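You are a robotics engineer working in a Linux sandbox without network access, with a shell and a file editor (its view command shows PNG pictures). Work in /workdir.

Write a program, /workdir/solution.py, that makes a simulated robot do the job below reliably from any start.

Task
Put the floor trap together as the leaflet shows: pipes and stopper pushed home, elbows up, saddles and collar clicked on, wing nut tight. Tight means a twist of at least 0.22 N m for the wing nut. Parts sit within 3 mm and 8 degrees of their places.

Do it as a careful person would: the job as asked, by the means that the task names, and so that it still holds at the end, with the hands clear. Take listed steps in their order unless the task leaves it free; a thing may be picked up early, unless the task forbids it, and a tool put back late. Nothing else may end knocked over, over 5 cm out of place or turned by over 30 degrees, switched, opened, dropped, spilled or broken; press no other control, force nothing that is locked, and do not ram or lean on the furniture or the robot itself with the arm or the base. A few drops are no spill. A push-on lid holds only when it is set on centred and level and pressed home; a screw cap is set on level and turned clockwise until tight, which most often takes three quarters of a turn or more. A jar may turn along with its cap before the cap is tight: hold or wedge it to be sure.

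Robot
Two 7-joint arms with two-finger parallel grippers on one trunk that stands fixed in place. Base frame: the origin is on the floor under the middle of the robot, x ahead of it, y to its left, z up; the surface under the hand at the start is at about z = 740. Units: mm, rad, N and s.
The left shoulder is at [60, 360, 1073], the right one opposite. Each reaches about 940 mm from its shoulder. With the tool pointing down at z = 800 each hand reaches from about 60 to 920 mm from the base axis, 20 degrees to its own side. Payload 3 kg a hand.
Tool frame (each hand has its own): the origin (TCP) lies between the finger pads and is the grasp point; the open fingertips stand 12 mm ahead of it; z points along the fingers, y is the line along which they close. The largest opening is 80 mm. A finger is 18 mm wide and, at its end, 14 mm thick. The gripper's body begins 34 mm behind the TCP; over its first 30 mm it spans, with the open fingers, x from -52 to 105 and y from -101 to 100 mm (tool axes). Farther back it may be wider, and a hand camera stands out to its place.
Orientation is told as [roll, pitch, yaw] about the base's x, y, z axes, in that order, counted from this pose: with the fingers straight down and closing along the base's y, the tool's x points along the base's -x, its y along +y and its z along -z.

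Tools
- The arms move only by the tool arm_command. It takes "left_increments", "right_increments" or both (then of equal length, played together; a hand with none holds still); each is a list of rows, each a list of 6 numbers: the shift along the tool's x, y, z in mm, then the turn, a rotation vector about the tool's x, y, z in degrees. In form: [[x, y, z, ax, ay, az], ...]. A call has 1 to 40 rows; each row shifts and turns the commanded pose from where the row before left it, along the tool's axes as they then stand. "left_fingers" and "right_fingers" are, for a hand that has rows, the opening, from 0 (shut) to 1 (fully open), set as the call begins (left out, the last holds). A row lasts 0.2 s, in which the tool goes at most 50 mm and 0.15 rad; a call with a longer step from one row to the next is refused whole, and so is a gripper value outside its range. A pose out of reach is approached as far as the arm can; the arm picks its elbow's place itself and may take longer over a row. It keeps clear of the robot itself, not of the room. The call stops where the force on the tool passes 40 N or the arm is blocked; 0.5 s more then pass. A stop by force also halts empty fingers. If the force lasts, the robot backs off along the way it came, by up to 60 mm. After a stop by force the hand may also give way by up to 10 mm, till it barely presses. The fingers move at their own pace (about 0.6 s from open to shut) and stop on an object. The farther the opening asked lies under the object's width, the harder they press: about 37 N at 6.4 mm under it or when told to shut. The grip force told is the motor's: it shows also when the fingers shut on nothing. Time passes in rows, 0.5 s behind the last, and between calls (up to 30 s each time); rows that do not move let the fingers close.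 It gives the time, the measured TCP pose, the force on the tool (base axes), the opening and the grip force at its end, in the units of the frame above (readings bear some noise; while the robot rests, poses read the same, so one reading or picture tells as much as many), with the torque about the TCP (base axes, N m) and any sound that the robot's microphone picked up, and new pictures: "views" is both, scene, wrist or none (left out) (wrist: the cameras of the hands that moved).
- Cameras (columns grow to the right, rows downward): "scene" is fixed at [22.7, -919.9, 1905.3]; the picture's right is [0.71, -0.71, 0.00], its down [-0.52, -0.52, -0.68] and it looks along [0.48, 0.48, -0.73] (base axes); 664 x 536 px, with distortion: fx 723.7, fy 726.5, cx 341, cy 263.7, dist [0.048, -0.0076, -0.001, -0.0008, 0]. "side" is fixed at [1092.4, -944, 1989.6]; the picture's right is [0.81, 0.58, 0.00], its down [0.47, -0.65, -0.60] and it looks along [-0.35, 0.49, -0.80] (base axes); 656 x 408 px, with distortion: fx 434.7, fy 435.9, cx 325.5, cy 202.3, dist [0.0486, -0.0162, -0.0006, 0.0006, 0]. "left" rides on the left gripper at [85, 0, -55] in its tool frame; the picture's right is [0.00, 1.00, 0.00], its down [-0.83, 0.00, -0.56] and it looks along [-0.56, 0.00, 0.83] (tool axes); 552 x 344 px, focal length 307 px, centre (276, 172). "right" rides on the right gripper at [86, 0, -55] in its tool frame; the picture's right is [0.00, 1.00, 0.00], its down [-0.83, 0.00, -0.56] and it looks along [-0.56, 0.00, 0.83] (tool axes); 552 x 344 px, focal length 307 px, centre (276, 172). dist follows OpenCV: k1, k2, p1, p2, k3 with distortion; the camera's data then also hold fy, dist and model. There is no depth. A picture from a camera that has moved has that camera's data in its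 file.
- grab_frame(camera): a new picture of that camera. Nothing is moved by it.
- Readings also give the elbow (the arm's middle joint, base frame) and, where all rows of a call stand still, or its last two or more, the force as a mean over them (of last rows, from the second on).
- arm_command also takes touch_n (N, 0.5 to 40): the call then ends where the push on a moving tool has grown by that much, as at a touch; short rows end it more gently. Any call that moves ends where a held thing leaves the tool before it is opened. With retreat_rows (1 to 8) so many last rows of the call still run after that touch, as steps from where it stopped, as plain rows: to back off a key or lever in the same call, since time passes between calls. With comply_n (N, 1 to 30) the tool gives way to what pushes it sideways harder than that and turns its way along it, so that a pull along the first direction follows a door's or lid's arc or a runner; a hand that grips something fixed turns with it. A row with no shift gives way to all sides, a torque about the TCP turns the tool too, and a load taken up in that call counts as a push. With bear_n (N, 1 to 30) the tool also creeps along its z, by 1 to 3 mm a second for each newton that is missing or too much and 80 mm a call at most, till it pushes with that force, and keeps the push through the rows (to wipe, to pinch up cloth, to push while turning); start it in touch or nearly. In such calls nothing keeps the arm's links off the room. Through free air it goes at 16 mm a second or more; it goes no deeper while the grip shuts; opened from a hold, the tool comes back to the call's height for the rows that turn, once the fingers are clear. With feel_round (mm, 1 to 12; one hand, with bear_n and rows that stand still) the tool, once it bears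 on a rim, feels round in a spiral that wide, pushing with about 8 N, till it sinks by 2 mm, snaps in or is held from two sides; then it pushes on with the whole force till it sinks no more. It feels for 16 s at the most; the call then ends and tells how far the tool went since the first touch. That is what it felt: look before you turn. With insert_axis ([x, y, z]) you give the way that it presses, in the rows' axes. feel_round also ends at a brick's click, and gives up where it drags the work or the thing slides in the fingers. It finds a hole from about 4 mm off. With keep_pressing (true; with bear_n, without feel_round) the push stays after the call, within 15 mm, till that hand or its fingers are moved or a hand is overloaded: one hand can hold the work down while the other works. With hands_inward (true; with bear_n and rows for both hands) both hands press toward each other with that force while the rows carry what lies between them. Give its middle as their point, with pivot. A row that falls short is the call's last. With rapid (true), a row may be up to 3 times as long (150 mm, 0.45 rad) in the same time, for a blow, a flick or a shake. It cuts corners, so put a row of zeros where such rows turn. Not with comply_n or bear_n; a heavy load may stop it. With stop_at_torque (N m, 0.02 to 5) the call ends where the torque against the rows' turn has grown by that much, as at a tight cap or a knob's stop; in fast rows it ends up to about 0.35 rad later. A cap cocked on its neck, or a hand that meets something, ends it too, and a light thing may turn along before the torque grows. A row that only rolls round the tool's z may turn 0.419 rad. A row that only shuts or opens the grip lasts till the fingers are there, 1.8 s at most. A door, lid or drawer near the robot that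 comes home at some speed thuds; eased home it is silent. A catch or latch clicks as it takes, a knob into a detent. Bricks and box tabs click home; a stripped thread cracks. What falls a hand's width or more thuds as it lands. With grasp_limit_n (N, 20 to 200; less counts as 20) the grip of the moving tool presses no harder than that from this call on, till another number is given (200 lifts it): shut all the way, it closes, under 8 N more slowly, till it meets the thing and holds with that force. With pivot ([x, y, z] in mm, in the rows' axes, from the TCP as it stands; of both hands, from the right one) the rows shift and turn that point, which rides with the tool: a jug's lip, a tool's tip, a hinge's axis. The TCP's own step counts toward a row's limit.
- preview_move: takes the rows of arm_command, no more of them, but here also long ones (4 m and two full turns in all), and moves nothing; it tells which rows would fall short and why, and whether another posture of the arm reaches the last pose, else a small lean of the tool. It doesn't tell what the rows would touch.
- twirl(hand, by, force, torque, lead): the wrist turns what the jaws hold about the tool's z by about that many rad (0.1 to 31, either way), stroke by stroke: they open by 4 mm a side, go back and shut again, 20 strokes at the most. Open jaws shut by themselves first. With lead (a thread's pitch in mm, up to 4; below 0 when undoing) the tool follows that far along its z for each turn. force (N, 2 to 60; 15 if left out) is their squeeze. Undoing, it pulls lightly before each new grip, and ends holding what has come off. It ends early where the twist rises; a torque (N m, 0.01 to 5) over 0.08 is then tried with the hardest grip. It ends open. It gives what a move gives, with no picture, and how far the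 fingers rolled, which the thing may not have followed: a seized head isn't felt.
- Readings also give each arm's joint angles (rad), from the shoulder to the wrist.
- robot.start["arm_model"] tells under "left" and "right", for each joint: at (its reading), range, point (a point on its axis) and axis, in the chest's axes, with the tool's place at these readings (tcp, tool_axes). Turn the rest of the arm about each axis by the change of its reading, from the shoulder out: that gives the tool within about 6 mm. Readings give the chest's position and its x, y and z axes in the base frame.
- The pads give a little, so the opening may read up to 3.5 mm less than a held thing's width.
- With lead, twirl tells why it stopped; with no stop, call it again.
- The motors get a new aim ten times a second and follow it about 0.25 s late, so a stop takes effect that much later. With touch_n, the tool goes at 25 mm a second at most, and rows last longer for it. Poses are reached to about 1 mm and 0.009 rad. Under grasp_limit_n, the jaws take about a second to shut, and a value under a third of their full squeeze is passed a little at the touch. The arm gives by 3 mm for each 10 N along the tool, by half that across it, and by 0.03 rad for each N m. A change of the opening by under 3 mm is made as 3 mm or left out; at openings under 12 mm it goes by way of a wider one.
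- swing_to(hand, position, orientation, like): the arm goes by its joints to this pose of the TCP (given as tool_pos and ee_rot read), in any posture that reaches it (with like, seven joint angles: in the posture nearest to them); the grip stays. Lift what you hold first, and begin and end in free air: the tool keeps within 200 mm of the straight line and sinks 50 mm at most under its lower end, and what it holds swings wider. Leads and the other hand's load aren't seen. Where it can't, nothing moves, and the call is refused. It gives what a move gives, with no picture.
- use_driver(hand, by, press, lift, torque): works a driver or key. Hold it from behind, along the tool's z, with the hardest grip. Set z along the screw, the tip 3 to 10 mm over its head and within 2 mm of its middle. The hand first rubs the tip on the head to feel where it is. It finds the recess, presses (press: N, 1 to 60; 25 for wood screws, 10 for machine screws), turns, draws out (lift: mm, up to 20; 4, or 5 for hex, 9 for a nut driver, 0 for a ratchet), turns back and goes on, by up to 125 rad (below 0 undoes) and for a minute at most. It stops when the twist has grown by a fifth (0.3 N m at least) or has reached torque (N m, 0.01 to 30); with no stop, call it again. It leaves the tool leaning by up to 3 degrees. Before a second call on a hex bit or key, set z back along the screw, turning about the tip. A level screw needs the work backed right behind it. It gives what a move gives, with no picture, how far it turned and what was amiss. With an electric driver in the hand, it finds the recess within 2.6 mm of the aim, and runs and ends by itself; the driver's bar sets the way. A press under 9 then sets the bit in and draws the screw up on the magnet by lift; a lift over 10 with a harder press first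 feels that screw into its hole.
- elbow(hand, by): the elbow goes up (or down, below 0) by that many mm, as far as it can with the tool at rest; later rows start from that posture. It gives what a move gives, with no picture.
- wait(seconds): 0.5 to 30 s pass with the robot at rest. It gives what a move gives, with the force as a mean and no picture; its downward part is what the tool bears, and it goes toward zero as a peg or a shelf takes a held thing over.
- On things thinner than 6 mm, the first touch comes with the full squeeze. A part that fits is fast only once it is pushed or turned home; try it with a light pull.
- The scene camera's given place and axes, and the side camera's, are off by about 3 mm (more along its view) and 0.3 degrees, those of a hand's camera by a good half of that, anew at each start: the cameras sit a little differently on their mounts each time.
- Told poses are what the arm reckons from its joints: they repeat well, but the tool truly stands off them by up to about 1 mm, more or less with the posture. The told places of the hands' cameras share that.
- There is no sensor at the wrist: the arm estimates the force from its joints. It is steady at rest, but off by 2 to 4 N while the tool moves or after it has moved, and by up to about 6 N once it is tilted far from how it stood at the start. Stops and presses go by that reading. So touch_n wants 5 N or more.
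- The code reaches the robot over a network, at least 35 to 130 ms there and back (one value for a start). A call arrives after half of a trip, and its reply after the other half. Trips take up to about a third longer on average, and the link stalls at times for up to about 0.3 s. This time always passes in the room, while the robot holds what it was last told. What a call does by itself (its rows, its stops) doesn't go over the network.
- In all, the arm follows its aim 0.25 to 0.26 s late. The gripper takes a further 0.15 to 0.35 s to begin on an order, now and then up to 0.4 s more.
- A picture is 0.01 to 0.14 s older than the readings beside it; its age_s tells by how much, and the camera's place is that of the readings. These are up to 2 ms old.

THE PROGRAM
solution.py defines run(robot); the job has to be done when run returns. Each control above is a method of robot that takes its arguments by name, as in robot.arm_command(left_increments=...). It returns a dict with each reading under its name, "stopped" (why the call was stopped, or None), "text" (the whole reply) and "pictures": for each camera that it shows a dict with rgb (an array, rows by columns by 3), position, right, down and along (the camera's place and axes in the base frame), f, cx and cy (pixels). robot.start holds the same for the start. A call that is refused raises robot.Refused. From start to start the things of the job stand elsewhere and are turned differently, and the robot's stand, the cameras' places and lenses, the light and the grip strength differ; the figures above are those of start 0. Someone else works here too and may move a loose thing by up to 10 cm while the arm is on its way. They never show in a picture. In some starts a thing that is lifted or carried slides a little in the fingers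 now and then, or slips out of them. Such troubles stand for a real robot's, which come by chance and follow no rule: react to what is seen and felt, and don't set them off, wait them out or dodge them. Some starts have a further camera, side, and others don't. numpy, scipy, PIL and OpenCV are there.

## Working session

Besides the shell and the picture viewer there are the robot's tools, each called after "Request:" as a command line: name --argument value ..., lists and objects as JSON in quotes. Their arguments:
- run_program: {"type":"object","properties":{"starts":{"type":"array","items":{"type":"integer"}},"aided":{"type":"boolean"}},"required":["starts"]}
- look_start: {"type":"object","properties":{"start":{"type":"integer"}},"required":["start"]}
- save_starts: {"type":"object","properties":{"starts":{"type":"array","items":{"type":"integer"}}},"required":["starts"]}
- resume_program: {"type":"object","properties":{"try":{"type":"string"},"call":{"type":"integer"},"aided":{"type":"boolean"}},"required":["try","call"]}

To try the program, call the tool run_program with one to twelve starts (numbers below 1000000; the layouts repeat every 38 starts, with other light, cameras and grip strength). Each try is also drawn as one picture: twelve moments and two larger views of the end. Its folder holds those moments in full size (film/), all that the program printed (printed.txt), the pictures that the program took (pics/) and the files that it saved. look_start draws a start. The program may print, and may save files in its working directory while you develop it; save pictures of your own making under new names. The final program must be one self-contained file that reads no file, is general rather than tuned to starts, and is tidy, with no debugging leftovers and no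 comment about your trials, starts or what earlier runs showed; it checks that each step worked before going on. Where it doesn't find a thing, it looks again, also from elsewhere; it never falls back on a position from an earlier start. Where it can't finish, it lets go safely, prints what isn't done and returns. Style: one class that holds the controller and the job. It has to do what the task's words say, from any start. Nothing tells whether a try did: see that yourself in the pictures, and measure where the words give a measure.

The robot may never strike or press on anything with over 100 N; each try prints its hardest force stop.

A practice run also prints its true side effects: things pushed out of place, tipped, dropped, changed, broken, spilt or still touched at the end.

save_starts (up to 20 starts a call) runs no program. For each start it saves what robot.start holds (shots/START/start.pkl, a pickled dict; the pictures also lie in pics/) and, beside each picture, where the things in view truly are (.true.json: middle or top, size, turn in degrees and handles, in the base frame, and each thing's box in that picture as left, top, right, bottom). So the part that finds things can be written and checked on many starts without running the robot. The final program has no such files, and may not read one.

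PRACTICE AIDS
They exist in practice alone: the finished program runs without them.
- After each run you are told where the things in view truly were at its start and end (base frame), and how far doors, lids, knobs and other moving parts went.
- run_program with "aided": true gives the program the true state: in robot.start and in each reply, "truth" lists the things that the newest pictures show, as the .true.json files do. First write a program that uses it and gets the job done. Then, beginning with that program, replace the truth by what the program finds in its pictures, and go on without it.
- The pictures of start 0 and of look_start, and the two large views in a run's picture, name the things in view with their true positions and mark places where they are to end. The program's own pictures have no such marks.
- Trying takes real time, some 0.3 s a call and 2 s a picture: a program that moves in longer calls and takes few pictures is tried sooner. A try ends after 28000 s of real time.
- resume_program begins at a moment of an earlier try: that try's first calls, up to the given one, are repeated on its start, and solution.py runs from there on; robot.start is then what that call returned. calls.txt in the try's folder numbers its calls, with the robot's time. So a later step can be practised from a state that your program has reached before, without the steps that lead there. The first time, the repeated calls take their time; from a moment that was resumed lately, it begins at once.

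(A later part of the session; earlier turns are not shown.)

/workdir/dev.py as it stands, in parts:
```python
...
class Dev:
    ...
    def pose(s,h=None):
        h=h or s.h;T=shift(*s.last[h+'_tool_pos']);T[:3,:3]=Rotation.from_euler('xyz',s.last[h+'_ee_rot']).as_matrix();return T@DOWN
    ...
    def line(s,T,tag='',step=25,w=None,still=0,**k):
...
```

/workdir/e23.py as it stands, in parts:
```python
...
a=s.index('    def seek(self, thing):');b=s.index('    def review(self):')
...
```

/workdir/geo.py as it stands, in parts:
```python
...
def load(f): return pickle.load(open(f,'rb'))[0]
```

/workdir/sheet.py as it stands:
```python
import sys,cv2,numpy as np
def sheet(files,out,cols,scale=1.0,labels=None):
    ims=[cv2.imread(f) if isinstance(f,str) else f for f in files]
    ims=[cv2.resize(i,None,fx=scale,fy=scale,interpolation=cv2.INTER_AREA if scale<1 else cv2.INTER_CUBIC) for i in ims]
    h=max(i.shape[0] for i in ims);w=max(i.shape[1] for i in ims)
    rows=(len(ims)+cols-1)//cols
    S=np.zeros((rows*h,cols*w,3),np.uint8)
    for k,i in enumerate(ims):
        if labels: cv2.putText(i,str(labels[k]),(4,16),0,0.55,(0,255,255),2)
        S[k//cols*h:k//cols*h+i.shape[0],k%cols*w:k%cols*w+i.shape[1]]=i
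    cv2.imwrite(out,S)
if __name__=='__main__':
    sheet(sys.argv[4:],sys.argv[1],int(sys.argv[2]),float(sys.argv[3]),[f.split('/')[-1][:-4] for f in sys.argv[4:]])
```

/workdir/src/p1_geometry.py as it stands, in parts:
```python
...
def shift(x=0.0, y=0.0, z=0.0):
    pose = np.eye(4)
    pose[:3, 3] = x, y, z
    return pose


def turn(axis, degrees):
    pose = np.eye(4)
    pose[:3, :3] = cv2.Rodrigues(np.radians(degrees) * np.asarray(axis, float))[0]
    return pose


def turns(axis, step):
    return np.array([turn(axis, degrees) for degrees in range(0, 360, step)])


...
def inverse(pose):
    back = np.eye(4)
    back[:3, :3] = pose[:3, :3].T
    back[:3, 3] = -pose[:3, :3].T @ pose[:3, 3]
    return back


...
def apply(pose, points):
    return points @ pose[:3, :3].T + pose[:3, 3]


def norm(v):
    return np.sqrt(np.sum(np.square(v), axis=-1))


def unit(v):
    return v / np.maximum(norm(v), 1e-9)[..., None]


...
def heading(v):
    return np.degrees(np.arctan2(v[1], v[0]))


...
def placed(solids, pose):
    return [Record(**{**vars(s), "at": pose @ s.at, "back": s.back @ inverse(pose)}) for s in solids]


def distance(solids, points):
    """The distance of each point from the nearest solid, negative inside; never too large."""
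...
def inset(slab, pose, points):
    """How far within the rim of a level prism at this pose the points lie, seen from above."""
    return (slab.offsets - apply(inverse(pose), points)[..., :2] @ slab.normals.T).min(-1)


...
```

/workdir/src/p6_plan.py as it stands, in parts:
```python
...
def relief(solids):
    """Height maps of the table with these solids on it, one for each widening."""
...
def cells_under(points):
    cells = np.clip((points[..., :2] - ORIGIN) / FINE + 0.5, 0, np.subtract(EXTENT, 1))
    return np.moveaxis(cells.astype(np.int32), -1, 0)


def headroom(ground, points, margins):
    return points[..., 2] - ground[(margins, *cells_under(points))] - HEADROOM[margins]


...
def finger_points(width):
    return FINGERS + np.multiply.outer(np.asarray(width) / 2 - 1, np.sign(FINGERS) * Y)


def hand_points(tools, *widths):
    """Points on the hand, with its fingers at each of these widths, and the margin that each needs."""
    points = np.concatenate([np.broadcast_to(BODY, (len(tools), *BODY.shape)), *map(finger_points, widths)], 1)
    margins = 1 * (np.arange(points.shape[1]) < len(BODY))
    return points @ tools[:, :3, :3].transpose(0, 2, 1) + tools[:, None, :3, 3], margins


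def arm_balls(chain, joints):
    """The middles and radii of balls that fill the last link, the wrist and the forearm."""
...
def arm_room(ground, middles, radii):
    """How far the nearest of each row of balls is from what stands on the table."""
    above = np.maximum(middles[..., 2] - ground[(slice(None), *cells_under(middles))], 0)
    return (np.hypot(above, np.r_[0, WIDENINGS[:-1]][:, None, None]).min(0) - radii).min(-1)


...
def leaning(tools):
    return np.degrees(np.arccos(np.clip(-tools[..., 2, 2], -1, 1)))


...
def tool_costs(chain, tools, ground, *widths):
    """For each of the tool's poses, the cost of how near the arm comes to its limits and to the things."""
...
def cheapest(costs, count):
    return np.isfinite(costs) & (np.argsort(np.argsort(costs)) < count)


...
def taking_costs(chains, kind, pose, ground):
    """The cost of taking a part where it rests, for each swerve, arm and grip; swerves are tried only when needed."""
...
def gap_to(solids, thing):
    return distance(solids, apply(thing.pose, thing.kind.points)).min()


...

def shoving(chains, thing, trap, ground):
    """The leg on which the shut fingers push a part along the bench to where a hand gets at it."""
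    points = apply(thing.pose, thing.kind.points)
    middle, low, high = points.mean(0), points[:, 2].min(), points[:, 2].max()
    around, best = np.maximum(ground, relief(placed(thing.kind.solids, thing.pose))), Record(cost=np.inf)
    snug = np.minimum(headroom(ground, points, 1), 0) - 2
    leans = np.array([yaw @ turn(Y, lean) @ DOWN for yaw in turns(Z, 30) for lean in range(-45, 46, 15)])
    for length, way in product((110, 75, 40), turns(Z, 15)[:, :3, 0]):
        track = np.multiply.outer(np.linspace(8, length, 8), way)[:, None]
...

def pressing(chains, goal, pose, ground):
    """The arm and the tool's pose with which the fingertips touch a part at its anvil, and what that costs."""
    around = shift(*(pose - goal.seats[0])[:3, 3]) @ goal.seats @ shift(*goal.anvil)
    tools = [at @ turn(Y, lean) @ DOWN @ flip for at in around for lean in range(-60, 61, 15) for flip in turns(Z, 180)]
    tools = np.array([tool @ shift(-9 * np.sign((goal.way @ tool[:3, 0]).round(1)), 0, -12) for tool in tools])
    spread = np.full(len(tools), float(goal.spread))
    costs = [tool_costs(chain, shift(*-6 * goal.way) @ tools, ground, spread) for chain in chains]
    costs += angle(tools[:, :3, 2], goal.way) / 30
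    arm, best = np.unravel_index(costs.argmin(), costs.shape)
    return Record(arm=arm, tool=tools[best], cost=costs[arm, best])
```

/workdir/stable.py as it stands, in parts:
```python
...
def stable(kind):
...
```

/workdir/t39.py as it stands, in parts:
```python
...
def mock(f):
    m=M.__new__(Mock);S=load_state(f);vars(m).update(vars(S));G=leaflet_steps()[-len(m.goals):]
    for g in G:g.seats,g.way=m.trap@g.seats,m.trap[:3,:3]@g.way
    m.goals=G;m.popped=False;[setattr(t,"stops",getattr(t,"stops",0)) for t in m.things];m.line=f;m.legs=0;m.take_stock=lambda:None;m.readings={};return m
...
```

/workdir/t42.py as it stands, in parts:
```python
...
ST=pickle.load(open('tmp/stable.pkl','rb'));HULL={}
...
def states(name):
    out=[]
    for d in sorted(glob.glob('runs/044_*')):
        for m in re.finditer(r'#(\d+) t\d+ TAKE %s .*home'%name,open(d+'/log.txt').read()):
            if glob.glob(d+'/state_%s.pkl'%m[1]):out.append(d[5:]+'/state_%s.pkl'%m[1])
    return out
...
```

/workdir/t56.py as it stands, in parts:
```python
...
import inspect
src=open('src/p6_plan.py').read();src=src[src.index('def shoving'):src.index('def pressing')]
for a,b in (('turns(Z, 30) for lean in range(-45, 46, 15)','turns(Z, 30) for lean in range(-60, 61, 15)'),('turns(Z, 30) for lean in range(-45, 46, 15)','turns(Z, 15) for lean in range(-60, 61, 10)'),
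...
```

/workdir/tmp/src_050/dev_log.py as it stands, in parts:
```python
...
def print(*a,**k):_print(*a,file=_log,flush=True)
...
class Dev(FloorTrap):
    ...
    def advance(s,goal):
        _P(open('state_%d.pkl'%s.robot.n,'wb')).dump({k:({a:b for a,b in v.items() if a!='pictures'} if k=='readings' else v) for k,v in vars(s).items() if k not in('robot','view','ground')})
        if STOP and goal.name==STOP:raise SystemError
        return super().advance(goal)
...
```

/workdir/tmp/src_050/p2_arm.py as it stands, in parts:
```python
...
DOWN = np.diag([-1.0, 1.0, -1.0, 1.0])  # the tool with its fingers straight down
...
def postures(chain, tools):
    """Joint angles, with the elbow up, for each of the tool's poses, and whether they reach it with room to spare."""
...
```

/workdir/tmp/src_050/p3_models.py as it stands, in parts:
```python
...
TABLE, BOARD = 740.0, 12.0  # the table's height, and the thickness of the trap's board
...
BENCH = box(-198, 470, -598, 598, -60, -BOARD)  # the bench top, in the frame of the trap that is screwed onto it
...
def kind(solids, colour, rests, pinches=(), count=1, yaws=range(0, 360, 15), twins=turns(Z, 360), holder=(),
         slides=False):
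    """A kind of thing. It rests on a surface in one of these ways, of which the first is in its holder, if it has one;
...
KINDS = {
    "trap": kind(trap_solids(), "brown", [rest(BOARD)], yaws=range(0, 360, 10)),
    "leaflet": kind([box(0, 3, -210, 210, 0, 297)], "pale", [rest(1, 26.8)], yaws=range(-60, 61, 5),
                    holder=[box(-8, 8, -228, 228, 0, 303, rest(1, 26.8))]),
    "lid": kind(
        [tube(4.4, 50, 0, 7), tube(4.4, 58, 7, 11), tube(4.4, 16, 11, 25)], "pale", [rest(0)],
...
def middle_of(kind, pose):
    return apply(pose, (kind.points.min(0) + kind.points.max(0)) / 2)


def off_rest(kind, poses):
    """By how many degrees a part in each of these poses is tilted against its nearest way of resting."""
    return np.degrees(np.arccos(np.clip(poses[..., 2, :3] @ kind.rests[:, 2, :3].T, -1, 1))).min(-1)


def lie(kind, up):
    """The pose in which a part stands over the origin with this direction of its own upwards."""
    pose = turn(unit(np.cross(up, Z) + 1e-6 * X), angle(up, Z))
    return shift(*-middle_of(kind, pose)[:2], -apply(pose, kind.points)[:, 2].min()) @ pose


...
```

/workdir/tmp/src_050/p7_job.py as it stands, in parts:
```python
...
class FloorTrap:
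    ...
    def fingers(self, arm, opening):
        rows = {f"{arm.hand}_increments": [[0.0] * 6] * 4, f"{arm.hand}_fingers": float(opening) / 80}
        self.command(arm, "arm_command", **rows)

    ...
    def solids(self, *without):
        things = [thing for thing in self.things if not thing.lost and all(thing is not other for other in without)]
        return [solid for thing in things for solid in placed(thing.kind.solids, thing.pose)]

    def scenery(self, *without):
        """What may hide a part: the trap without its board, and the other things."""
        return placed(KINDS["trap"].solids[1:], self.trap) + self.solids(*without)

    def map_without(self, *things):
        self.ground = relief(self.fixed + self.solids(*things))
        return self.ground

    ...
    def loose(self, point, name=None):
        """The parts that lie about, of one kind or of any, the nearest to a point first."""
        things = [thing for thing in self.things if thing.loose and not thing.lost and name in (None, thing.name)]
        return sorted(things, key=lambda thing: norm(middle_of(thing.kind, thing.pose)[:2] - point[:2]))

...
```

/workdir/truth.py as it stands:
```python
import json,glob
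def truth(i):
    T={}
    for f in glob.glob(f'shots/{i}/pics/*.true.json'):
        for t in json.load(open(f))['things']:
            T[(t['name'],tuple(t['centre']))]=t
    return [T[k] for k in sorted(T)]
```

```bash
cd /workdir && cat t9.py t10.py t55.py; head -30 lab.py; grep -n -A22 "TAKE branch.*home" runs/051_start143/log.txt | sed -n 45,95p | cut -c1-170
```

```text
from lab import *
from truth import truth
st=pickle.load(open('shots/0/start.pkl','rb'))
class Mock(FloorTrap):
    def take_stock(self):
        T=truth(self.s);self.trap=true_trap(T);self.fixed=placed(KINDS['trap'].solids,self.trap);self.line=''
        self.things=[Record(name=NAMES[t['name']],kind=KINDS[NAMES[t['name']]],pose=true_poses(t)[0],judged=None,sought=0,shunned=0,stops=0,goal=None,lost=False,loose=t['name']!='leaflet') for t in T]
        if not any(t.name=='leaflet' for t in self.things): self.things.append(Record(name='leaflet',kind=KINDS['leaflet'],pose=shift(*(self.trap[:2,3]+[240,30]),740)@KINDS['leaflet'].rests[0],lost=False,loose=False,sought=0))
        for t in self.things:self.fixed+=placed(t.kind.holder,t.pose@inverse(t.kind.rests[0]))
        for g in self.goals:g.seats,g.way=self.trap@g.seats,self.trap[:3,:3]@g.way
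        self.goals=[g for i,g in enumerate(self.goals) if sum(t.kind is g.kind for t in self.things)>sum(h.kind is g.kind for h in self.goals[:i])]
        self.line='%2d (%d,%d) n%d'%(self.s,*self.trap[:2,3],len(self.things));self.legs=0
    def take(self,thing,leg):
        g=grips_of(thing.kind).tool[leg.grip];self.legs+=1
        self.line+=' %s%s:%s%.0f(%d>%d)%s'%('' if thing.kind is self.goals[0].kind else '*',thing.name[:3],'rl'[leg.arm],leg.cost,leaning(thing.pose@g),leaning(leg.end@g),'s%d,%d,%.1f'%tuple(leg.swerve) if leg.swerve.any() else '');self.arms[leg.arm].held=thing;return True
    def set_down(self,arm,pose):arm.held.pose=pose;arm.held=None
    def fit_in(self,arm,goal,seat):t=arm.held;t.pose=shift(z=-goal.drop)@seat;t.loose=False;arm.held=None
    def secure(self,arm,goal):return True
    def withdraw(self,arm,goal):return True
    def haul(self,arm,leg):leg.tow.load.pose=shift(*0.92*leg.tow.haul)@leg.tow.load.pose;self.line+='HAUL%s'%leg.tow.haul.round()
    def shove(self,arm,leg):leg.thing.pose=leg.end;self.line+=' SHOVE%s%.0f/%d%s'%('rl'[leg.arm],leg.cost,leaning(leg.start),leg.stroke.round().astype(int))
    def park(self,arm):pass
    def recover(self):raise SystemError
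if __name__=='__main__':
  import io,contextlib
  for s in [int(a) for a in sys.argv[1:]] or range(38):
    m=Mock(Record(start=st));m.s=s;t0=time.time();o=io.StringIO()
    with contextlib.redirect_stdout(o):
        try:m.assemble()
        except SystemError:pass
    print(m.line,'legs',m.legs,'t%.0f'%(time.time()-t0),'' if 'put together' in o.getvalue() else '!!! '+o.getvalue().strip(),flush=True)
from t9 import *
def diag(m,tag,kind,poses,ground):
    g=grips_of(kind);own=np.array([own_costs(kind,p) for p in poses]);r,c=np.nonzero(np.isfinite(own));tools=poses[r]@g.tool[c]
    pts,mm=hand_points(tools,g.opening[c],g.width[c]);hr=headroom(ground,pts,mm);hb=hr[:,mm==1].min(1);hf=hr[:,mm==0].min(1)
    line='%s grips %d own %d body %d fingers %d both %d'%(tag,len(g.tool),len(r),(hb>=0).sum(),(hf>=0).sum(),((hb>=0)&(hf>=0)).sum())
    k=(hb>=0)&(hf>=0)
    for h,ch in zip('rl',m.chains):
        q,ok=postures(ch,tools);a=arm_room(ground,*arm_balls(ch,q));line+=' | %s ik %d +hand %d +arm %d'%(h,ok.sum(),(ok&k).sum(),(ok&k&(a>=0)).sum())
        if (ok&k).any() and not (ok&k&(a>=0)).any():line+=' best %.0f'%a[ok&k].max()
    print(line)
class M(Mock):
    def advance(self,goal):
        self.n=getattr(self,'n',0)+1 if getattr(self,'g',None) is goal else 0;self.g=goal
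        if self.n>3:self.recover()
        return super().advance(goal)
    def recover(self):
        g=self.goals[0];th=self.loose(g.seats[0,:3,3],g.name)[0];ground=self.map_without(th)
        print(self.line);print(g.name,(inverse(self.trap)@th.pose)[:3,3],'yaw %.0f'%heading(th.pose[:3,1]));diag(self,'  take',th.kind,th.pose[None],ground);diag(self,'  seat',th.kind,g.seats,ground);diag(self,'  entry',th.kind,shift(*-g.way*(g.depth+8))@g.seats,ground)
        im=np.clip((self.map_without()[0]-740)*2,0,255).astype(np.uint8)[50:370,65:715][::-1,::-1];ims.append(cv2.applyColorMap(im,cv2.COLORMAP_TURBO))
        raise SystemError
if __name__=='__main__':
  ims=[]
  for s in map(int,sys.argv[1:]):
    m=M(Record(start=st));m.s=s
    try:m.assemble()
    except SystemError:pass
  if ims:sheet(ims,'tmp/a.png',2,1.1,sys.argv[1:])
import re,sys
import numpy as np
for f in sys.argv[1:]:
    L=[l for l in open(f) if ' legs ' in l];c=[float(x) for l in L for x in re.findall(r':[rl](\d+)\(',l)]
    print(f,len(L),'legs',len(c),'mean cost %.2f'%np.mean(c),'>25:',sum(x>25 for x in c),'>15:',sum(x>15 for x in c),'fail',[l[:2] for l in L if '!!!' in l],'haul',sum('HAUL' in l for l in L),'shove',sum('SHOVE' in l for l in L),'t',sum(int(re.search(r' t(\d+)',l[l.index(' legs '):])[1]) for l in L))
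import glob,pickle,time,sys
for _f in sorted(glob.glob('/workdir/src/p[1-7]*.py')): exec(compile(open(_f).read(),_f,'exec'))
from sheet import sheet
np.set_printoptions(precision=2,suppress=True,linewidth=200)
NAMES={'test bung':'bung','siphon baffle':'baffle','sealing lid':'lid','inlet branch':'branch','pipe saddle':'saddle','blanking stopper':'stopper','outlet pipe':'outlet','riser collar':'collar','wing nut':'nut','leaflet':'leaflet'}
STARTS=[0,1,10,12,17,21,24,28]
def survey(s):
    st,shots,things=pickle.load(open(f'/workdir/runs/014_start{s}/survey.pkl','rb'));V=[]
    for h,tag,tool,q,pic in shots:
        v=make_view(pic,tool,CAMERA,80);v.told=v.pose;v.hand=h;v.tag=tag;v.q=np.array(q);v.tool=tool;V.append(v)
    return st,V,things
def true_poses(t):
    """candidate model poses for a truth record"""
    n=NAMES[t['name']];k=KINDS[n];c=np.array(t['centre']);y=t['yaw']
    def at(yaw,r,off):
        R=turn(Z,yaw)@r;o=c-R[:3,:3]@np.array(off,float);return shift(o[0],o[1],TABLE)@R
    if n=='branch': return [at(y-90,k.rests[0],(-37,0,13.5))]
    if n in('outlet','stopper'): return [at(y-90,k.rests[0],(0,0,0))]
    if n=='baffle': return [at(a,k.rests[0],(0,0,43)) for a in(0,180)]
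    if n=='leaflet': return [at(y+90,k.rests[0],(0,0,148))]
    if n=='saddle': return [at(y+a,k.rests[int(c[2]>760)],(0,0,29)) for a in(0,180,90,-90)]
    return [at(y,k.rests[0],(0,0,0))]
def true_trap(things):
    b=[t for t in things if t['name']=='siphon baffle'][0];return shift(b['centre'][0]-87,b['centre'][1]+275,752)
def draw(v,models,scale=2,others=()):
    im=cv2.resize(np.clip(v.rgb-12,0,255).astype(np.uint8)[...,::-1],None,fx=scale,fy=scale,interpolation=cv2.INTER_CUBIC)
    for m in models:
        e=visible_edges(v,m,others)
        for p,w in zip(e.pixels,e.weights): cv2.circle(im,tuple(((p+.5)*scale*16-8).astype(int)),12,(0,255,0) if w>.5 else (255,128,0),-1,cv2.LINE_AA,4)
    return im
90-   #408 enter l [ 516.  -174.7  813.9] F[ 0  1 -2] T-0.01 w47.3  
91-   ahead 2.0 True
92-   #421 arm_command l [ 519.3 -172.   812.8] F[-16  -8  -3] T0.12 w47.3  heard: snap
93-   push True calls 13 F [-16.1  -7.5  -3. ] ahead -2.3
94-#424 t771 TAKE saddle r [ 817. -191.  748.] cost 19.4 w17 lean 1>1 sw [ 0. -6.  0.] [ 495. -586.  748.]
95-   seen [-0.3 -0.2 -0.1] q0.57 w 16.8
96-   held [-1.9 -0.3  0.2 -0.6 -0.   2.4] q 0.51/178 0.58/179
97-   #442 arm_command r [ 539.5 -608.6  755.6] F[ 0  1 -1] T-0.01 w16.8 row 11 (right): F changed by as much as was asked; the commanded pose now lies on the row's line,
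98-#445 t815 TAKE saddle r [ 520. -600.  748.] cost 13.7 w28 lean 26>65 sw [0. 0. 0.] [ 520. -600.  740.]
99-   seen [ 1.1  1.1 -1.6] q0.53 w 27.2
100-   held [ 0.4 -0.  -0.3  0.   0.  -0. ] q 0.59/39 0.60/39
101-   #461 arm_command r [ 527.8 -604.3  799.7] F[-4  1 -2] T0.17 w27.2 row 9 (right): F changed by as much as was asked; the commanded pose now lies on the row's line, 
102-#464 t856 TAKE saddle r [ 520. -600.  769.] cost 0.8 w28 lean 10>10 sw [0. 0. 0.] home
103-   seen [ 1.4 -0.2 -0.3] q0.49 w 27.2
104-   held [ 0.1 -0.1  1.1  0.  -0.   0. ] q 0.45/217 0.46/221
105-   seat [ 0.1  0.4 -0.3] q0.57/294
106-   held [-0.6  0.   0.3 -0.1 -0.  -0.2] q 0.36/219 0.38/220
```

```bash
cd /workdir && sed -n 62,93p runs/051_start143/log.txt | cut -c1-190; echo; grep -B14 -A8 "PRESS branch" runs/051_start146/log.txt | cut -c1-190; echo; grep -h -B8 "PRESS branch" runs/04[46]*/log.txt | grep -E "push|PRESS" | cut -c1-100; grep -h "push True" runs/0{44,46,51}*/log.txt | awk '{print $4}' | sort -n | uniq -c | tr '\n' ';'
```

```text
   #278 enter l [694.   71.8 801.3] F[ 2  2 -3] T-0.23 w47.3  
   ahead 2.0 True
   #291 arm_command l [693.3  68.  800.3] F[ 8 20 -4] T-0.28 w47.3  heard: snap
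   push True calls 13 F [ 8.  20.3 -3.8] ahead -1.8
#294 t559 TAKE branch l [522. 260. 776.] cost 1.1 w47 lean 3>0 sw [0. 0. 0.] home
   seen [-0.  -0.5  0.2] q0.63 w 47.3
   held [-0.7 -0.2  1.1 -0.4 -0.  -0. ] q 0.69/114 0.71/111
   seat [ 0.  -0.2 -0.6] q0.57/186
   held [ 0.  -0.   0.  -0.2 -0.  -0. ] q 0.78/114 0.79/110
   seat [-0.2 -0.3  0. ] q0.45/199
   #310 enter l [ 516.6 -173.3  803.5] F[ 0  0 -1] T0.04 w47.3  
   ahead 1.5 True
   push False calls 22 F [-32.  -16.1   3.4] ahead -3.0
   short 3.5
   verify [ 3.5 -1.4 -1.1  0.3  0.8 -0.9] q0.68/186
#336 t610 PRESS branch l cost 1.1 lean 60
   push False calls 24 F [-35.  -18.1  -1.6] ahead 4.7
   short 0.3
   verify [-3.3  3.   0.6 -0.1  0.2  2.2] q0.71/154
Trying again: the branch is not fast.
#387 t686 search branch 4 0.87[ 548 -152  790][ 0. -0.  1.]
#387 t686 seek branch [ 548. -152.  790.] tilt 3
#387 t686 TAKE branch l [ 548. -152.  790.] cost 2.3 w47 lean 0>0 sw [0. 0. 0.] home
   seen [ 0.2 -0.8  0.5] q0.57 w 47.3
   held [-1.5 -0.1  0.9  0.3  0.   0.1] q 0.70/159 0.71/158
   seat [ 0.2 -0.6 -0.4] q0.62/151
   held [-0.1  0.   0.   0.   0.   0.1] q 0.77/159 0.77/159
   seat [-0.  -0.3  0. ] q0.49/184
   #408 enter l [ 516.  -174.7  813.9] F[ 0  1 -2] T-0.01 w47.3  
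   ahead 2.0 True
   #421 arm_command l [ 519.3 -172.   812.8] F[-16  -8  -3] T0.12 w47.3  heard: snap
   push True calls 13 F [-16.1  -7.5  -3. ] ahead -2.3

   #396 arm_command l [693.7  69.5 799.2] F[ 7 18  1] T-0.23 w47.1  heard: snap
   push True calls 12 F [ 6.7 18.3  1.4] ahead -2.1
#399 t802 TAKE branch l [499. 290. 776.] cost 1.1 w47 lean 3>0 sw [0. 0. 0.] home
   seen [ 0.4 -0.8  0. ] q0.62 w 47.1
   held [-0.   0.1 -0.7  0.  -0.   0. ] q 0.69/110 0.69/110
   seat [-0.  -0.6 -0.3] q0.50/208
   held [ 0.2 -0.1 -0.3 -0.1  0.   0.2] q 0.76/112 0.76/113
   seat [-0.6 -0.5 -0.1] q0.40/200
   #415 enter l [ 505.9 -181.   798.3] F[1 3 1] T-0.02 w47.1 row 11 (left): F changed by as much as was asked; the commanded pose now lies on the row's line, as far along  
   #416 enter l [ 521.6 -169.8  806.6] F[-8 -4  2] T-0.12 w47.1  the left tool went since the first touch: [2.7, 2.5, 8.0]
   ahead -3.8 True
   push False calls 14 F [-31.1 -16.6   4.2] ahead -4.0
   short 1.0
   verify [ 0.9  2.8 -1.  -0.3  0.6  3. ] q0.62/181
#434 t864 PRESS branch l cost 1.1 lean 60
   #452 arm_command l [ 488.6 -193.9  776.9] F[-16  -9   3] T-0.16 w0.0  heard: snap
   push True calls 12 F [-16.5  -8.8   3.1] ahead 5.3
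#454 t892 TAKE saddle r [ 824. -197.  748.] cost 17.2 w16 lean 1>1 sw [0. 0. 0.] [ 665. -426.  748.]
    descend plan [0.168, 1.299, -0.001, 0.783, -0.004, 1.043, 0.233] [ True] now [0.131, 1.196, 0.072, 0.874, -0.08, 1.056, 0.257] wrist dist 797.2
   seen [ 0.1 -0.  -0.1] q0.49 w 14.5
   held [-0.4  0.1  1.  -0.1  0.  -0. ] q 0.65/261 0.65/264
#474 t934 TAKE saddle r [ 640. -440.  748.] cost 13.7 w28 lean 26>65 sw [0. 0. 0.] [ 540. -520.  740.]
   seen [-0.7  0.2 -0.5] q0.60 w 27.1

   push False calls 16 F [-1.3  1.  -0.8] ahead -4.5
#409 t773 PRESS branch l cost 1.1 lean 60
   push False calls 15 F [ 14.3 -30.2  -4. ] ahead -2.8
#355 t726 PRESS branch r cost 1.6 lean 45
      2 4;      9 5;     17 6;     35 7;     24 8;     25 9;     19 10;     32 11;     29 12;     25 13;      8 14;      1 15;      1 23;
```

```bash
cd /workdir && cat > t61.py <<'E'
# t61.py kind n poses : fallen parts uniformly around the trap; share with a plan
from t42 import *
def case2(name,u,seed,R=210):
    rng=np.random.default_rng(seed);S=states(name);m=mock(S[rng.integers(len(S))]);g=m.goals[0];k=g.kind
    th=m.last if m.last is not None and m.last.name==name and m.last.loose else m.loose(g.seats[0,:3,3],name)[0];ground=m.map_without(th)
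    others=m.scenery(th)
    for _ in range(2000):
        p=m.trap[:2,3]+rng.uniform(-R,R,2)
        if norm(p-m.trap[:2,3])>R:continue
        P=shift(p[0],p[1],TABLE)@turn(Z,rng.uniform(0,360))@lie(k,u);pts=apply(P,k.points);e=inset(KINDS['trap'].solids[0],m.trap,pts)
        if e.min()>0:P=shift(z=BOARD)@P;pts=apply(P,k.points)
        elif e.max()>0:continue
        if distance(others,pts).min()>0.5 and inset(BENCH,m.trap,pts).min()>0 and norm(p-m.trap[:2,3])>60:break
    tw=P@k.twins;th.pose=tw[off_rest(k,tw).argmin()];m.line+=' @%s'%(inverse(m.trap)@shift(*middle_of(k,P)))[:2,3].round().astype(int);m.th=th;return m
if __name__=='__main__':
    name,n=sys.argv[1],eval(sys.argv[2]);V=len(sys.argv)>4;n=range(n) if isinstance(n,int) else n
    for i in eval(sys.argv[3]):
        u=ST[name][i][0];ok=0;t0=time.time()
        for seed in n:
            m=case2(name,u,seed)
            try:
                for _ in range(12):
                    if m.advance(m.goals[0]):
                        m.goals.pop(0)
                        if not m.th.loose:ok+=1;break
                else:m.line+=' LOOP'
                if V or 'LOOP' in m.line:print('   ',seed,m.line[m.line.index('@'):][:200],flush=True)
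            except Impasse as e:print('   ',seed,m.line[m.line.index('@'):][:150],m.trap[:2,3].round(),'IMPASSE',flush=True)
        print(name,u.round(2),'%d/%d'%(ok,len(n)),'t%.0f'%(time.time()-t0),flush=True)
E
export OMP_NUM_THREADS=1; python3 -c "
import pickle;S=pickle.load(open('tmp/stable.pkl','rb'))
for k,v in S.items():print(k,[(u.round(1).tolist(),round(float(p),2)) for u,p,*_ in v][:6])"
(timeout 560 python3 t61.py saddle 30 [0] > tmp/n_sad.txt 2>&1 &) ; timeout 560 python3 t61.py bung 16 [0,1] > tmp/n_bung.txt 2>&1; sleep 5; cat tmp/n_sad.txt tmp/n_bung.txt
```

```text
lid [([0.0, -0.0, -1.0], 82.0), ([-0.0, 0.0, 1.0], 68.0)]
branch [([0.0, 1.0, 0.0], 66.0), ([0.0, -1.0, -0.0], 57.0), ([0.1, 0.0, 1.0], 19.0), ([0.4, -0.0, -0.9], 6.0), ([1.0, 0.0, 0.0], 1.0), ([-0.9, 0.0, 0.4], 1.0)]
outlet [([0.0, 1.0, -0.2], 138.0), ([-1.0, -0.0, 0.0], 8.0), ([1.0, 0.0, -0.0], 4.0)]
stopper [([-0.0, 1.0, 0.0], 114.0), ([-1.0, -0.0, -0.0], 23.0), ([1.0, 0.0, -0.0], 13.0)]
collar [([-0.0, -0.0, -1.0], 64.0), ([0.0, -0.0, 1.0], 48.0), ([-0.2, 1.0, -0.0], 38.0)]
baffle [([1.0, 0.0, 0.0], 150.0)]
bung [([-0.0, 0.7, -0.8], 49.0), ([0.0, -0.0, 1.0], 42.0), ([-0.9, 0.0, -0.5], 11.0), ([0.0, 0.0, -1.0], 11.0), ([-0.2, 0.9, 0.3], 7.0), ([0.9, -0.0, 0.3], 6.0)]
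saddle [([1.0, -0.0, -0.0], 128.0), ([-0.0, -0.8, -0.6], 9.0), ([0.0, 0.0, 1.0], 7.0), ([-0.0, -0.0, -1.0], 6.0)]
nut [([0.0, -0.8, -0.6], 41.0), ([0.0, -0.0, 1.0], 33.0), ([-0.3, 0.9, 0.0], 21.0), ([-0.3, -0.9, -0.0], 20.0), ([0.1, 1.0, 0.0], 19.0), ([-0.1, 1.0, -0.0], 12.0)]
    0 @[173  45] sad:r12(26>64) sad:r1(10>10) sad:r1(14>14) [645. -80.] IMPASSE
    4 @[169 -10] [695.  20.] IMPASSE
    7 @[160   4] sad:r12(26>64) sad:l1(10>10) [645.  19.] IMPASSE
    11 @[166 -29] sad:r14(26>64) sad:l1(10>10) [695.  20.] IMPASSE
    14 @[145 -29] sad:r14(26>64) sad:l1(10>10) [695.  20.] IMPASSE
    15 @[163 -46] [645. -80.] IMPASSE
    18 @[197  27] sad:r1(14>14) [645. -80.] IMPASSE
    26 @[194   8] sad:r12(26>64) sad:r1(10>10) sad:r1(14>14) [645. -80.] IMPASSE
saddle [ 1.   -0.   -0.03] 22/30 t230
    0 @[173  45] bun:r1(0>0) [645. -80.] IMPASSE
    5 @[129   6] [645. -80.] IMPASSE
    8 @[ -32 -102] bun:r2(10>10) bun:l1(0>0) [695. -80.] IMPASSE
    11 @[188  52] bun:l1(0>0) [695.  20.] IMPASSE
    15 @[133 -65] bun:l1(4>4) bun:l3(19>19) [645.  19.] IMPASSE
bung [-0.    0.66 -0.75] 11/16 t228
    5 @[129   6] [645. -80.] IMPASSE
    11 @[188  52] bun:l1(0>0) [695.  20.] IMPASSE
bung [ 0. -0.  1.] 14/16 t57
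```

```bash
cd /workdir && cat > e31.py <<'E'
p='src/p6_plan.py'
s=open(p).read()
i=s.index('def shoving(');j=s.index('def pressing(')
new='''def shut_hands(yaws, leans, rolls=(0,)):
    """The tool, turned in all these ways, and the points on its shut fingers."""
    tools = np.array([turn(Z, yaw) @ turn(Y, lean) @ turn(X, roll) @ DOWN for yaw, lean, roll in product(yaws, leans, rolls)])
    return tools, np.array([apply(tool, finger_points(0)) for tool in tools])


def behind(points, track, ground):
    """Poses of the tool from which the shut fingers push a part along a track, and the cost of each."""
    way, middle, low, high = unit(track[-1, 0]), points.mean(0), points[:, 2].min(), points[:, 2].max()
    tools, tips = shut_hands(heading(way) + np.arange(0, 360, 30), range(-45, 46, 15))
    front = np.where(tips[..., 2] < tips[..., 2].min(1, keepdims=True) + high - low, tips @ way, -99).max(1)
    rear = ((points - middle) @ way)[np.abs((points - middle) @ np.cross(way, Z)) < 16].min()
    tools[:, :3, 3] = middle * (1, 1, 0) + np.outer(rear - front - 5, way)
    tips += tools[:, None, :3, 3]
    tools[:, 2, 3] = 0.5 - headroom(ground, tips + (track - track[0])[:, None], 0).min((0, 2))
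    tools[:, 2, 3] = np.maximum(tools[:, 2, 3], low + 1.5 - tips[..., 2].min(1))
    low_enough = tools[:, 2, 3] + tips[..., 2].min(1) < (low + 2 * high) / 3
    return tools, np.where(low_enough, (leaning(tools) / 30) ** 2 + np.abs(tools[:, :3, 1] @ way), np.inf)


def atop(chains, points, around):
    """Poses of the tool at which the shut fingertips all but touch the top of a part, and the cost of each."""
    top = points[points[:, 2] > points[:, 2].max() - 4]
    top = top[np.unique(top[:, :2] // 12, axis=0, return_index=True)[1]]
    tools, tips = shut_hands(range(0, 360, 15), range(-75, 76, 15), (0, 12, -12))
    ends = np.array([row[row[:, 2] < row[:, 2].min() + 0.5].mean(0) for row in tips])
    poses = np.concatenate([shift(*spot) @ tools for spot in top])
    poses[:, :3, 3] += 3 * Z - np.tile(ends, (len(top), 1))
    costs = (leaning(poses) / 45) ** 2 + 4 * np.abs(poses[:, 2, 1]) + 6
    good = cheapest(costs + np.min([tool_costs(chain, poses, around, np.zeros(len(poses))) for chain in chains], 0), 100)
    return poses[good], costs[good]


def shoving(chains, thing, trap, ground):
    """The leg on which the shut fingers push a part along the bench, or drag it by its top, to where a hand gets at it."""
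    points = apply(thing.pose, thing.kind.points)
    around, best = np.maximum(ground, relief(placed(thing.kind.solids, thing.pose))), Record(cost=np.inf)
    snug, (drags, strains) = np.minimum(headroom(ground, points, 1), 0) - 2, atop(chains, points, around)
    levers = (drags[:, :3] @ (0, 0, 12, 1) - points.mean(0)) * (1, 1, 0)
    for length, way in product((150, 110, 75, 40), turns(Z, 15)[:, :3, 0]):
        track = np.multiply.outer(np.linspace(8, length, 8), way)[:, None]
        if (headroom(ground, points + track, 0) < snug).any() or inset(BENCH, trap, points + track[-1]).min() < 50:
            continue
        pushes, efforts = behind(points, track, ground)
        tools, extra = np.vstack([pushes, drags]), np.r_[efforts, strains + (norm(levers) - levers @ way) / 10]
        costs = extra + length / 40 + np.array([
            np.max([tool_costs(chain, shift(*gone * way) @ tools, ground if gone else around, np.zeros(len(tools)))
                    for gone in np.linspace(0, length, 4)], 0) for chain in chains])
        arm, k = np.unravel_index(costs.argmin(), costs.shape)
        if costs[arm, k] < best.cost:
            end = shift(*(length - 5) * way) @ thing.pose
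            cost = costs[arm, k] + taking_costs(chains, thing.kind, end, ground).min()
            leg = Record(thing=thing, cost=cost, arm=arm, end=end, start=tools[k], stroke=length * way,
                         drags=k >= len(pushes))
            best = min(best, leg, key=cost_of)
    return best


'''
s=s[:i]+new+s[j:]
open(p,'w').write(s)
p='t9.py'
s=open(p).read()
s=s.replace("' SHOVE%s%.0f/%d%s'%('rl'[leg.arm]","' %s%s%.0f/%d%s'%('DRAG' if leg.drags else 'SHOVE','rl'[leg.arm]")
open(p,'w').write(s)
E
python3 e31.py; export OMP_NUM_THREADS=1; (timeout 560 python3 t61.py saddle [0,4,7,11,14,15,18,26] [0] v > tmp/n_sad.txt 2>&1 &) ; timeout 560 python3 t61.py bung [0,5,8,11,15] [0] v > tmp/n_bung.txt 2>&1; while pgrep -f t61.py >/dev/null; do sleep 3; done; cat tmp/n_sad.txt tmp/n_bung.txt
```

```text
    0 @[173  45] sad:r12(26>64) sad:r1(10>10) sad:r1(14>14) DRAGl15/32[ 39 145   0] sad:l19(15>15) sad:l14(26>64) sad:l1(10>10)
    4 @[169 -10] [695.  20.] IMPASSE
    7 @[160   4] sad:r12(26>64) sad:l1(10>10) [645.  19.] IMPASSE
    11 @[166 -29] sad:r14(26>64) sad:l1(10>10) [695.  20.] IMPASSE
    14 @[145 -29] sad:r14(26>64) sad:l1(10>10) [695.  20.] IMPASSE
    15 @[163 -46] DRAGr11/11[ 28 -28   0] sad:r20(1>0) sad:r16(26>64) sad:r1(10>10)
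    18 @[197  27] sad:r1(14>14) [645. -80.] IMPASSE
    26 @[194   8] sad:r12(26>64) sad:r1(10>10) sad:r1(14>14) [645. -80.] IMPASSE
saddle [ 1.   -0.   -0.03] 2/8 t115
    0 @[173  45] bun:r1(0>0) DRAGl14/32[ 39 145   0] bun:l12(18>57)[t0] bun:r1(0>0)
    5 @[129   6] [645. -80.] IMPASSE
    8 @[ -32 -102] bun:r2(10>10) bun:l1(0>0) DRAGr11/14[-65 -38   0] bun:r17(11>66)[t72] bun:r9(16>59)[t0] bun:r1(0>0)
    11 @[188  52] bun:l1(0>0) [695.  20.] IMPASSE
    15 @[133 -65] bun:l1(4>4) bun:l3(19>19) DRAGr15/19[ 53 -53   0] bun:r17(43>32)s0,-19,0.0[t0] bun:r1(0>0)
bung [-0.    0.66 -0.75] 3/5 t118
```

```bash
cd /workdir && cat > t62.py <<'E'
from t42 import *
def go(m,th):
    try:
        for _ in range(12):
            if m.advance(m.goals[0]):
                m.goals.pop(0)
                if not th.loose:break
    except Impasse:m.line+=' IMPASSE'
    print(m.line,flush=True)
def put(m,th,mid,yaw,floor):
    k=th.kind;P=turn(Z,yaw)@k.rests[0];th.pose=shift(*(np.array(mid)-middle_of(k,P)[:2]),floor)@P
m=mock('051_start143/state_424.pkl');th=m.loose(np.array([817,-191]),'saddle')[0];print(heading(th.pose[:3,2]));y=heading(th.pose[:3,2])-5
put(m,th,(818,-104),y,TABLE);go(m,th)
for yaw in range(0,360,45):
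    m=mock('051_start143/state_547.pkl');th=m.loose(np.array([554,-385]),'saddle')[0];put(m,th,m.trap[:2,3]+(-49,94),yaw,TABLE+BOARD);m.line='%d gap %.0f'%(yaw,gap_to(m.scenery(th),th));go(m,th)
E
export OMP_NUM_THREADS=1; timeout 560 python3 t62.py; ls runs/050_start143/pics/*.json | tail -30 | head -0; grep -n grab runs/050_start143/calls.txt | tail -24 | awk '{printf "%s ",$1}'; python3 - <<'E'
import json
for n in ('369_right','397_right','399_right','404_right'):
    try:print(n,json.load(open('/workdir/runs/050_start143/pics/%s.json'%n)).get('position'))
    except Exception as e:print(n,e)
E
```

```text
82.66281488487012
051_start143/state_424.pkl sad:r13(15>75) sad:r1(10>10) sad:r12(26>64) sad:l1(10>10) IMPASSE
0 gap -8 sad:l18(4>4) sad:r14(26>64) sad:r1(10>10)
45 gap -3 sad:l20(20>20) sad:r14(26>64) sad:r1(10>10)
90 gap -4 sad:r25(20>20)s0,0,-1.0 sad:r14(26>64) sad:r1(10>10)
135 gap -6 sad:l12(26>64) sad:l1(10>10)
180 gap -0 sad:r22(0>0)s0,0,1.0 sad:r14(26>64) sad:r1(10>10)
225 gap -3 sad:r22(3>3)s0,0,1.0 sad:r14(26>64) sad:r1(10>10)
270 gap -2 sad:r20(23>23) sad:r14(26>64) sad:r1(10>10)
315 gap 0 sad:l17(9>9) sad:l14(26>64) sad:l1(10>10)
290:290 296:296 298:298 326:326 353:353 355:355 360:360 364:364 368:368 372:372 377:377 379:379 385:385 395:395 397:397 403:403 405:405 426:426 428:428 435:435 448:448 450:450 456:456 458:458 369_right [Errno 2] No such file or directory: '/workdir/runs/050_start143/pics/369_right.json'
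397_right [736.9, -149.1, 914.6]
399_right [738.1, -149.3, 854.0]
404_right [722.7, -31.3, 1022.1]
```

```bash
cd /workdir && cat > t63.py <<'E'
exec(open('t62.py').read().split("m=mock")[0])
def dg(m,th):
    ground=m.map_without(th);points=apply(th.pose,th.kind.points);around=np.maximum(ground,relief(placed(th.kind.solids,th.pose)))
    D,c=atop(m.chains,points,around);print('atop',len(D),c[:5],leaning(D)[:10] if len(D) else '')
    snug=np.minimum(headroom(ground,points,1),0)-2;ok=[]
    for length,way in product((150,110,75,40),turns(Z,15)[:,:3,0]):
        track=np.multiply.outer(np.linspace(8,length,8),way)[:,None]
        if not (headroom(ground,points+track,0)<snug).any():ok.append((length,int(heading(way)),round(taking_costs(m.chains,th.kind,shift(*(length-5)*way)@th.pose,ground).min(),0)))
    print('tracks',ok)
    top=points[points[:,2]>points[:,2].max()-4];top=top[np.unique(top[:,:2]//12,axis=0,return_index=True)[1]]
    tools,tips=shut_hands(range(0,360,15),range(-75,76,15),(0,12,-12));ends=np.array([row[row[:,2]<row[:,2].min()+0.5].mean(0) for row in tips])
    poses=np.concatenate([shift(*spot)@tools for spot in top]);poses[:,:3,3]+=3*Z-np.tile(ends,(len(top),1))
    pts,mm=hand_points(poses,np.zeros(len(poses)));hr=headroom(around,pts,mm);hb=hr[:,mm==1].min(1);hf=hr[:,mm==0].min(1);k=(hb>=0)&(hf>=0)
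    print(len(top),len(poses),'body',(hb>=0).sum(),'fing',(hf>=0).sum(),'both',k.sum())
    for ch in m.chains:
        q,o=postures(ch,poses[k]);a=arm_room(around,*arm_balls(ch,q));print('ik',o.sum(),'arm',(o&(a>1)).sum(),'best',a[o].max() if o.any() else None,'min wrist dist',norm(poses[k][:,:3]@(0,0,-207,1)-ch.points[0]).min())
    im=np.clip((m.map_without()[0]-738)*2.2,0,255).astype(np.uint8);a,b=cells_under(middle_of(th.kind,th.pose));im=np.pad(im,150)[a:a+250,b:b+300][::-1,::-1];cv2.imwrite('tmp/a.png',cv2.resize(cv2.applyColorMap(im,cv2.COLORMAP_TURBO),None,fx=2,fy=2))
if __name__=='__main__':
    m=mock('051_start143/state_424.pkl');th=m.loose(np.array([817,-191]),'saddle')[0];y=heading(th.pose[:3,2])-5
    put(m,th,(818,-104),y,TABLE);dg(m,th)
E
export OMP_NUM_THREADS=1; python3 t63.py
```

```text
atop 1 [7.23] [32.1]
tracks [(75, -90, np.float64(6.0)), (75, -75, np.float64(5.0)), (40, -90, np.float64(12.0)), (40, -75, np.float64(inf)), (40, -59, np.float64(inf))]
20 15840 body 64 fing 5224 both 23
ik 1 arm 1 best 45.789743541996614 min wrist dist 774.4480268004459
ik 0 arm 0 best None min wrist dist 910.8702865452412
```

View /workdir/tmp/a.png

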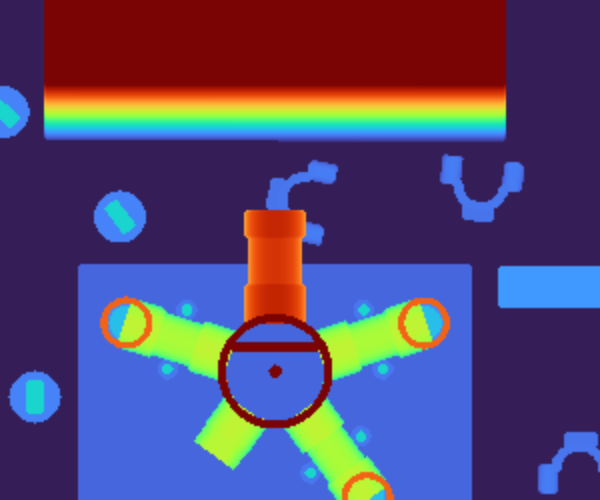

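```bash
cd /workdir && python3 - <<'E'
p='src/p6_plan.py'
s=open(p).read()
a=s[s.index('def shut_hands('):s.index('def behind(')]
b='''def shut_hands(*angles):
    """The tool at each yaw, lean and roll, and the points on its shut fingers."""
    tools = np.array([turn(Z, yaw) @ turn(Y, lean) @ turn(X, roll) @ DOWN for yaw, lean, roll in product(*angles)])
    return tools, np.array([apply(tool, finger_points(0)) for tool in tools])


'''
s=s.replace(a,b)
s=s.replace("range(-45, 46, 15))\n    front","range(-45, 46, 15), [0])\n    front")
s=s.replace("shut_hands(range(0, 360, 15), range(-75, 76, 15), (0, 12, -12))","shut_hands(range(0, 360, 10), range(-72, 73, 6), (0, 10, -10, 20, -20))")
s=s.replace("""    good = cheapest(costs + np.min([tool_costs(chain, poses, around, np.zeros(len(poses))) for chain in chains], 0), 100)
""","""    room = np.min([tool_costs(chain, poses, around, np.zeros(len(poses))) for chain in chains], 0)
    good = cheapest(costs + room, 150)
""")
open(p,'w').write(s)
E
export OMP_NUM_THREADS=1; (timeout 560 python3 t61.py saddle [0,4,7,11,14,15,18,26] [0] v > tmp/n_sad.txt 2>&1 &) ; sed -i 's/^for yaw in range(0,360,45)/for yaw in ()/' t62.py; time python3 t62.py;  timeout 500 python3 t61.py bung [5,11] [0] v; while pgrep -f t61.py >/dev/null; do sleep 3; done; cat tmp/n_sad.txt
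```

```text
82.66281488487012
051_start143/state_424.pkl sad:r13(15>75) sad:r1(10>10) sad:r12(26>64) sad:l1(10>10) DRAGr13/11[   0 -110    0] sad:r17(0>0) sad:r14(26>64) sad:r1(10>10)
    5 @[129   6] [645. -80.] IMPASSE
    11 @[188  52] bun:l1(0>0) DRAGl18/45[  0 150   0] bun:l18(21>21)s0,0,-0.5 bun:l13(28>68)[t0] bun:l1(0>0)
bung [-0.    0.66 -0.75] 1/2 t54
    0 @[173  45] sad:r12(26>64) sad:r1(10>10) sad:r1(14>14) DRAGl12/20[ 0 75  0] sad:l19(10>10) sad:l14(26>64) sad:l1(10>10)
    4 @[169 -10] [695.  20.] IMPASSE
    7 @[160   4] sad:r12(26>64) sad:l1(10>10) [645.  19.] IMPASSE
    11 @[166 -29] sad:r14(26>64) sad:l1(10>10) [695.  20.] IMPASSE
    14 @[145 -29] sad:r14(26>64) sad:l1(10>10) [695.  20.] IMPASSE
    15 @[163 -46] DRAGr11/20[ 28 -28   0] sad:r20(1>0) sad:r16(26>64) sad:r1(10>10)
    18 @[197  27] sad:r1(14>14) [645. -80.] IMPASSE
    26 @[194   8] sad:r12(26>64) sad:r1(10>10) sad:r1(14>14) [645. -80.] IMPASSE
saddle [ 1.   -0.   -0.03] 2/8 t178
real	0m22.268s
user	0m21.788s
sys	0m0.167s
```

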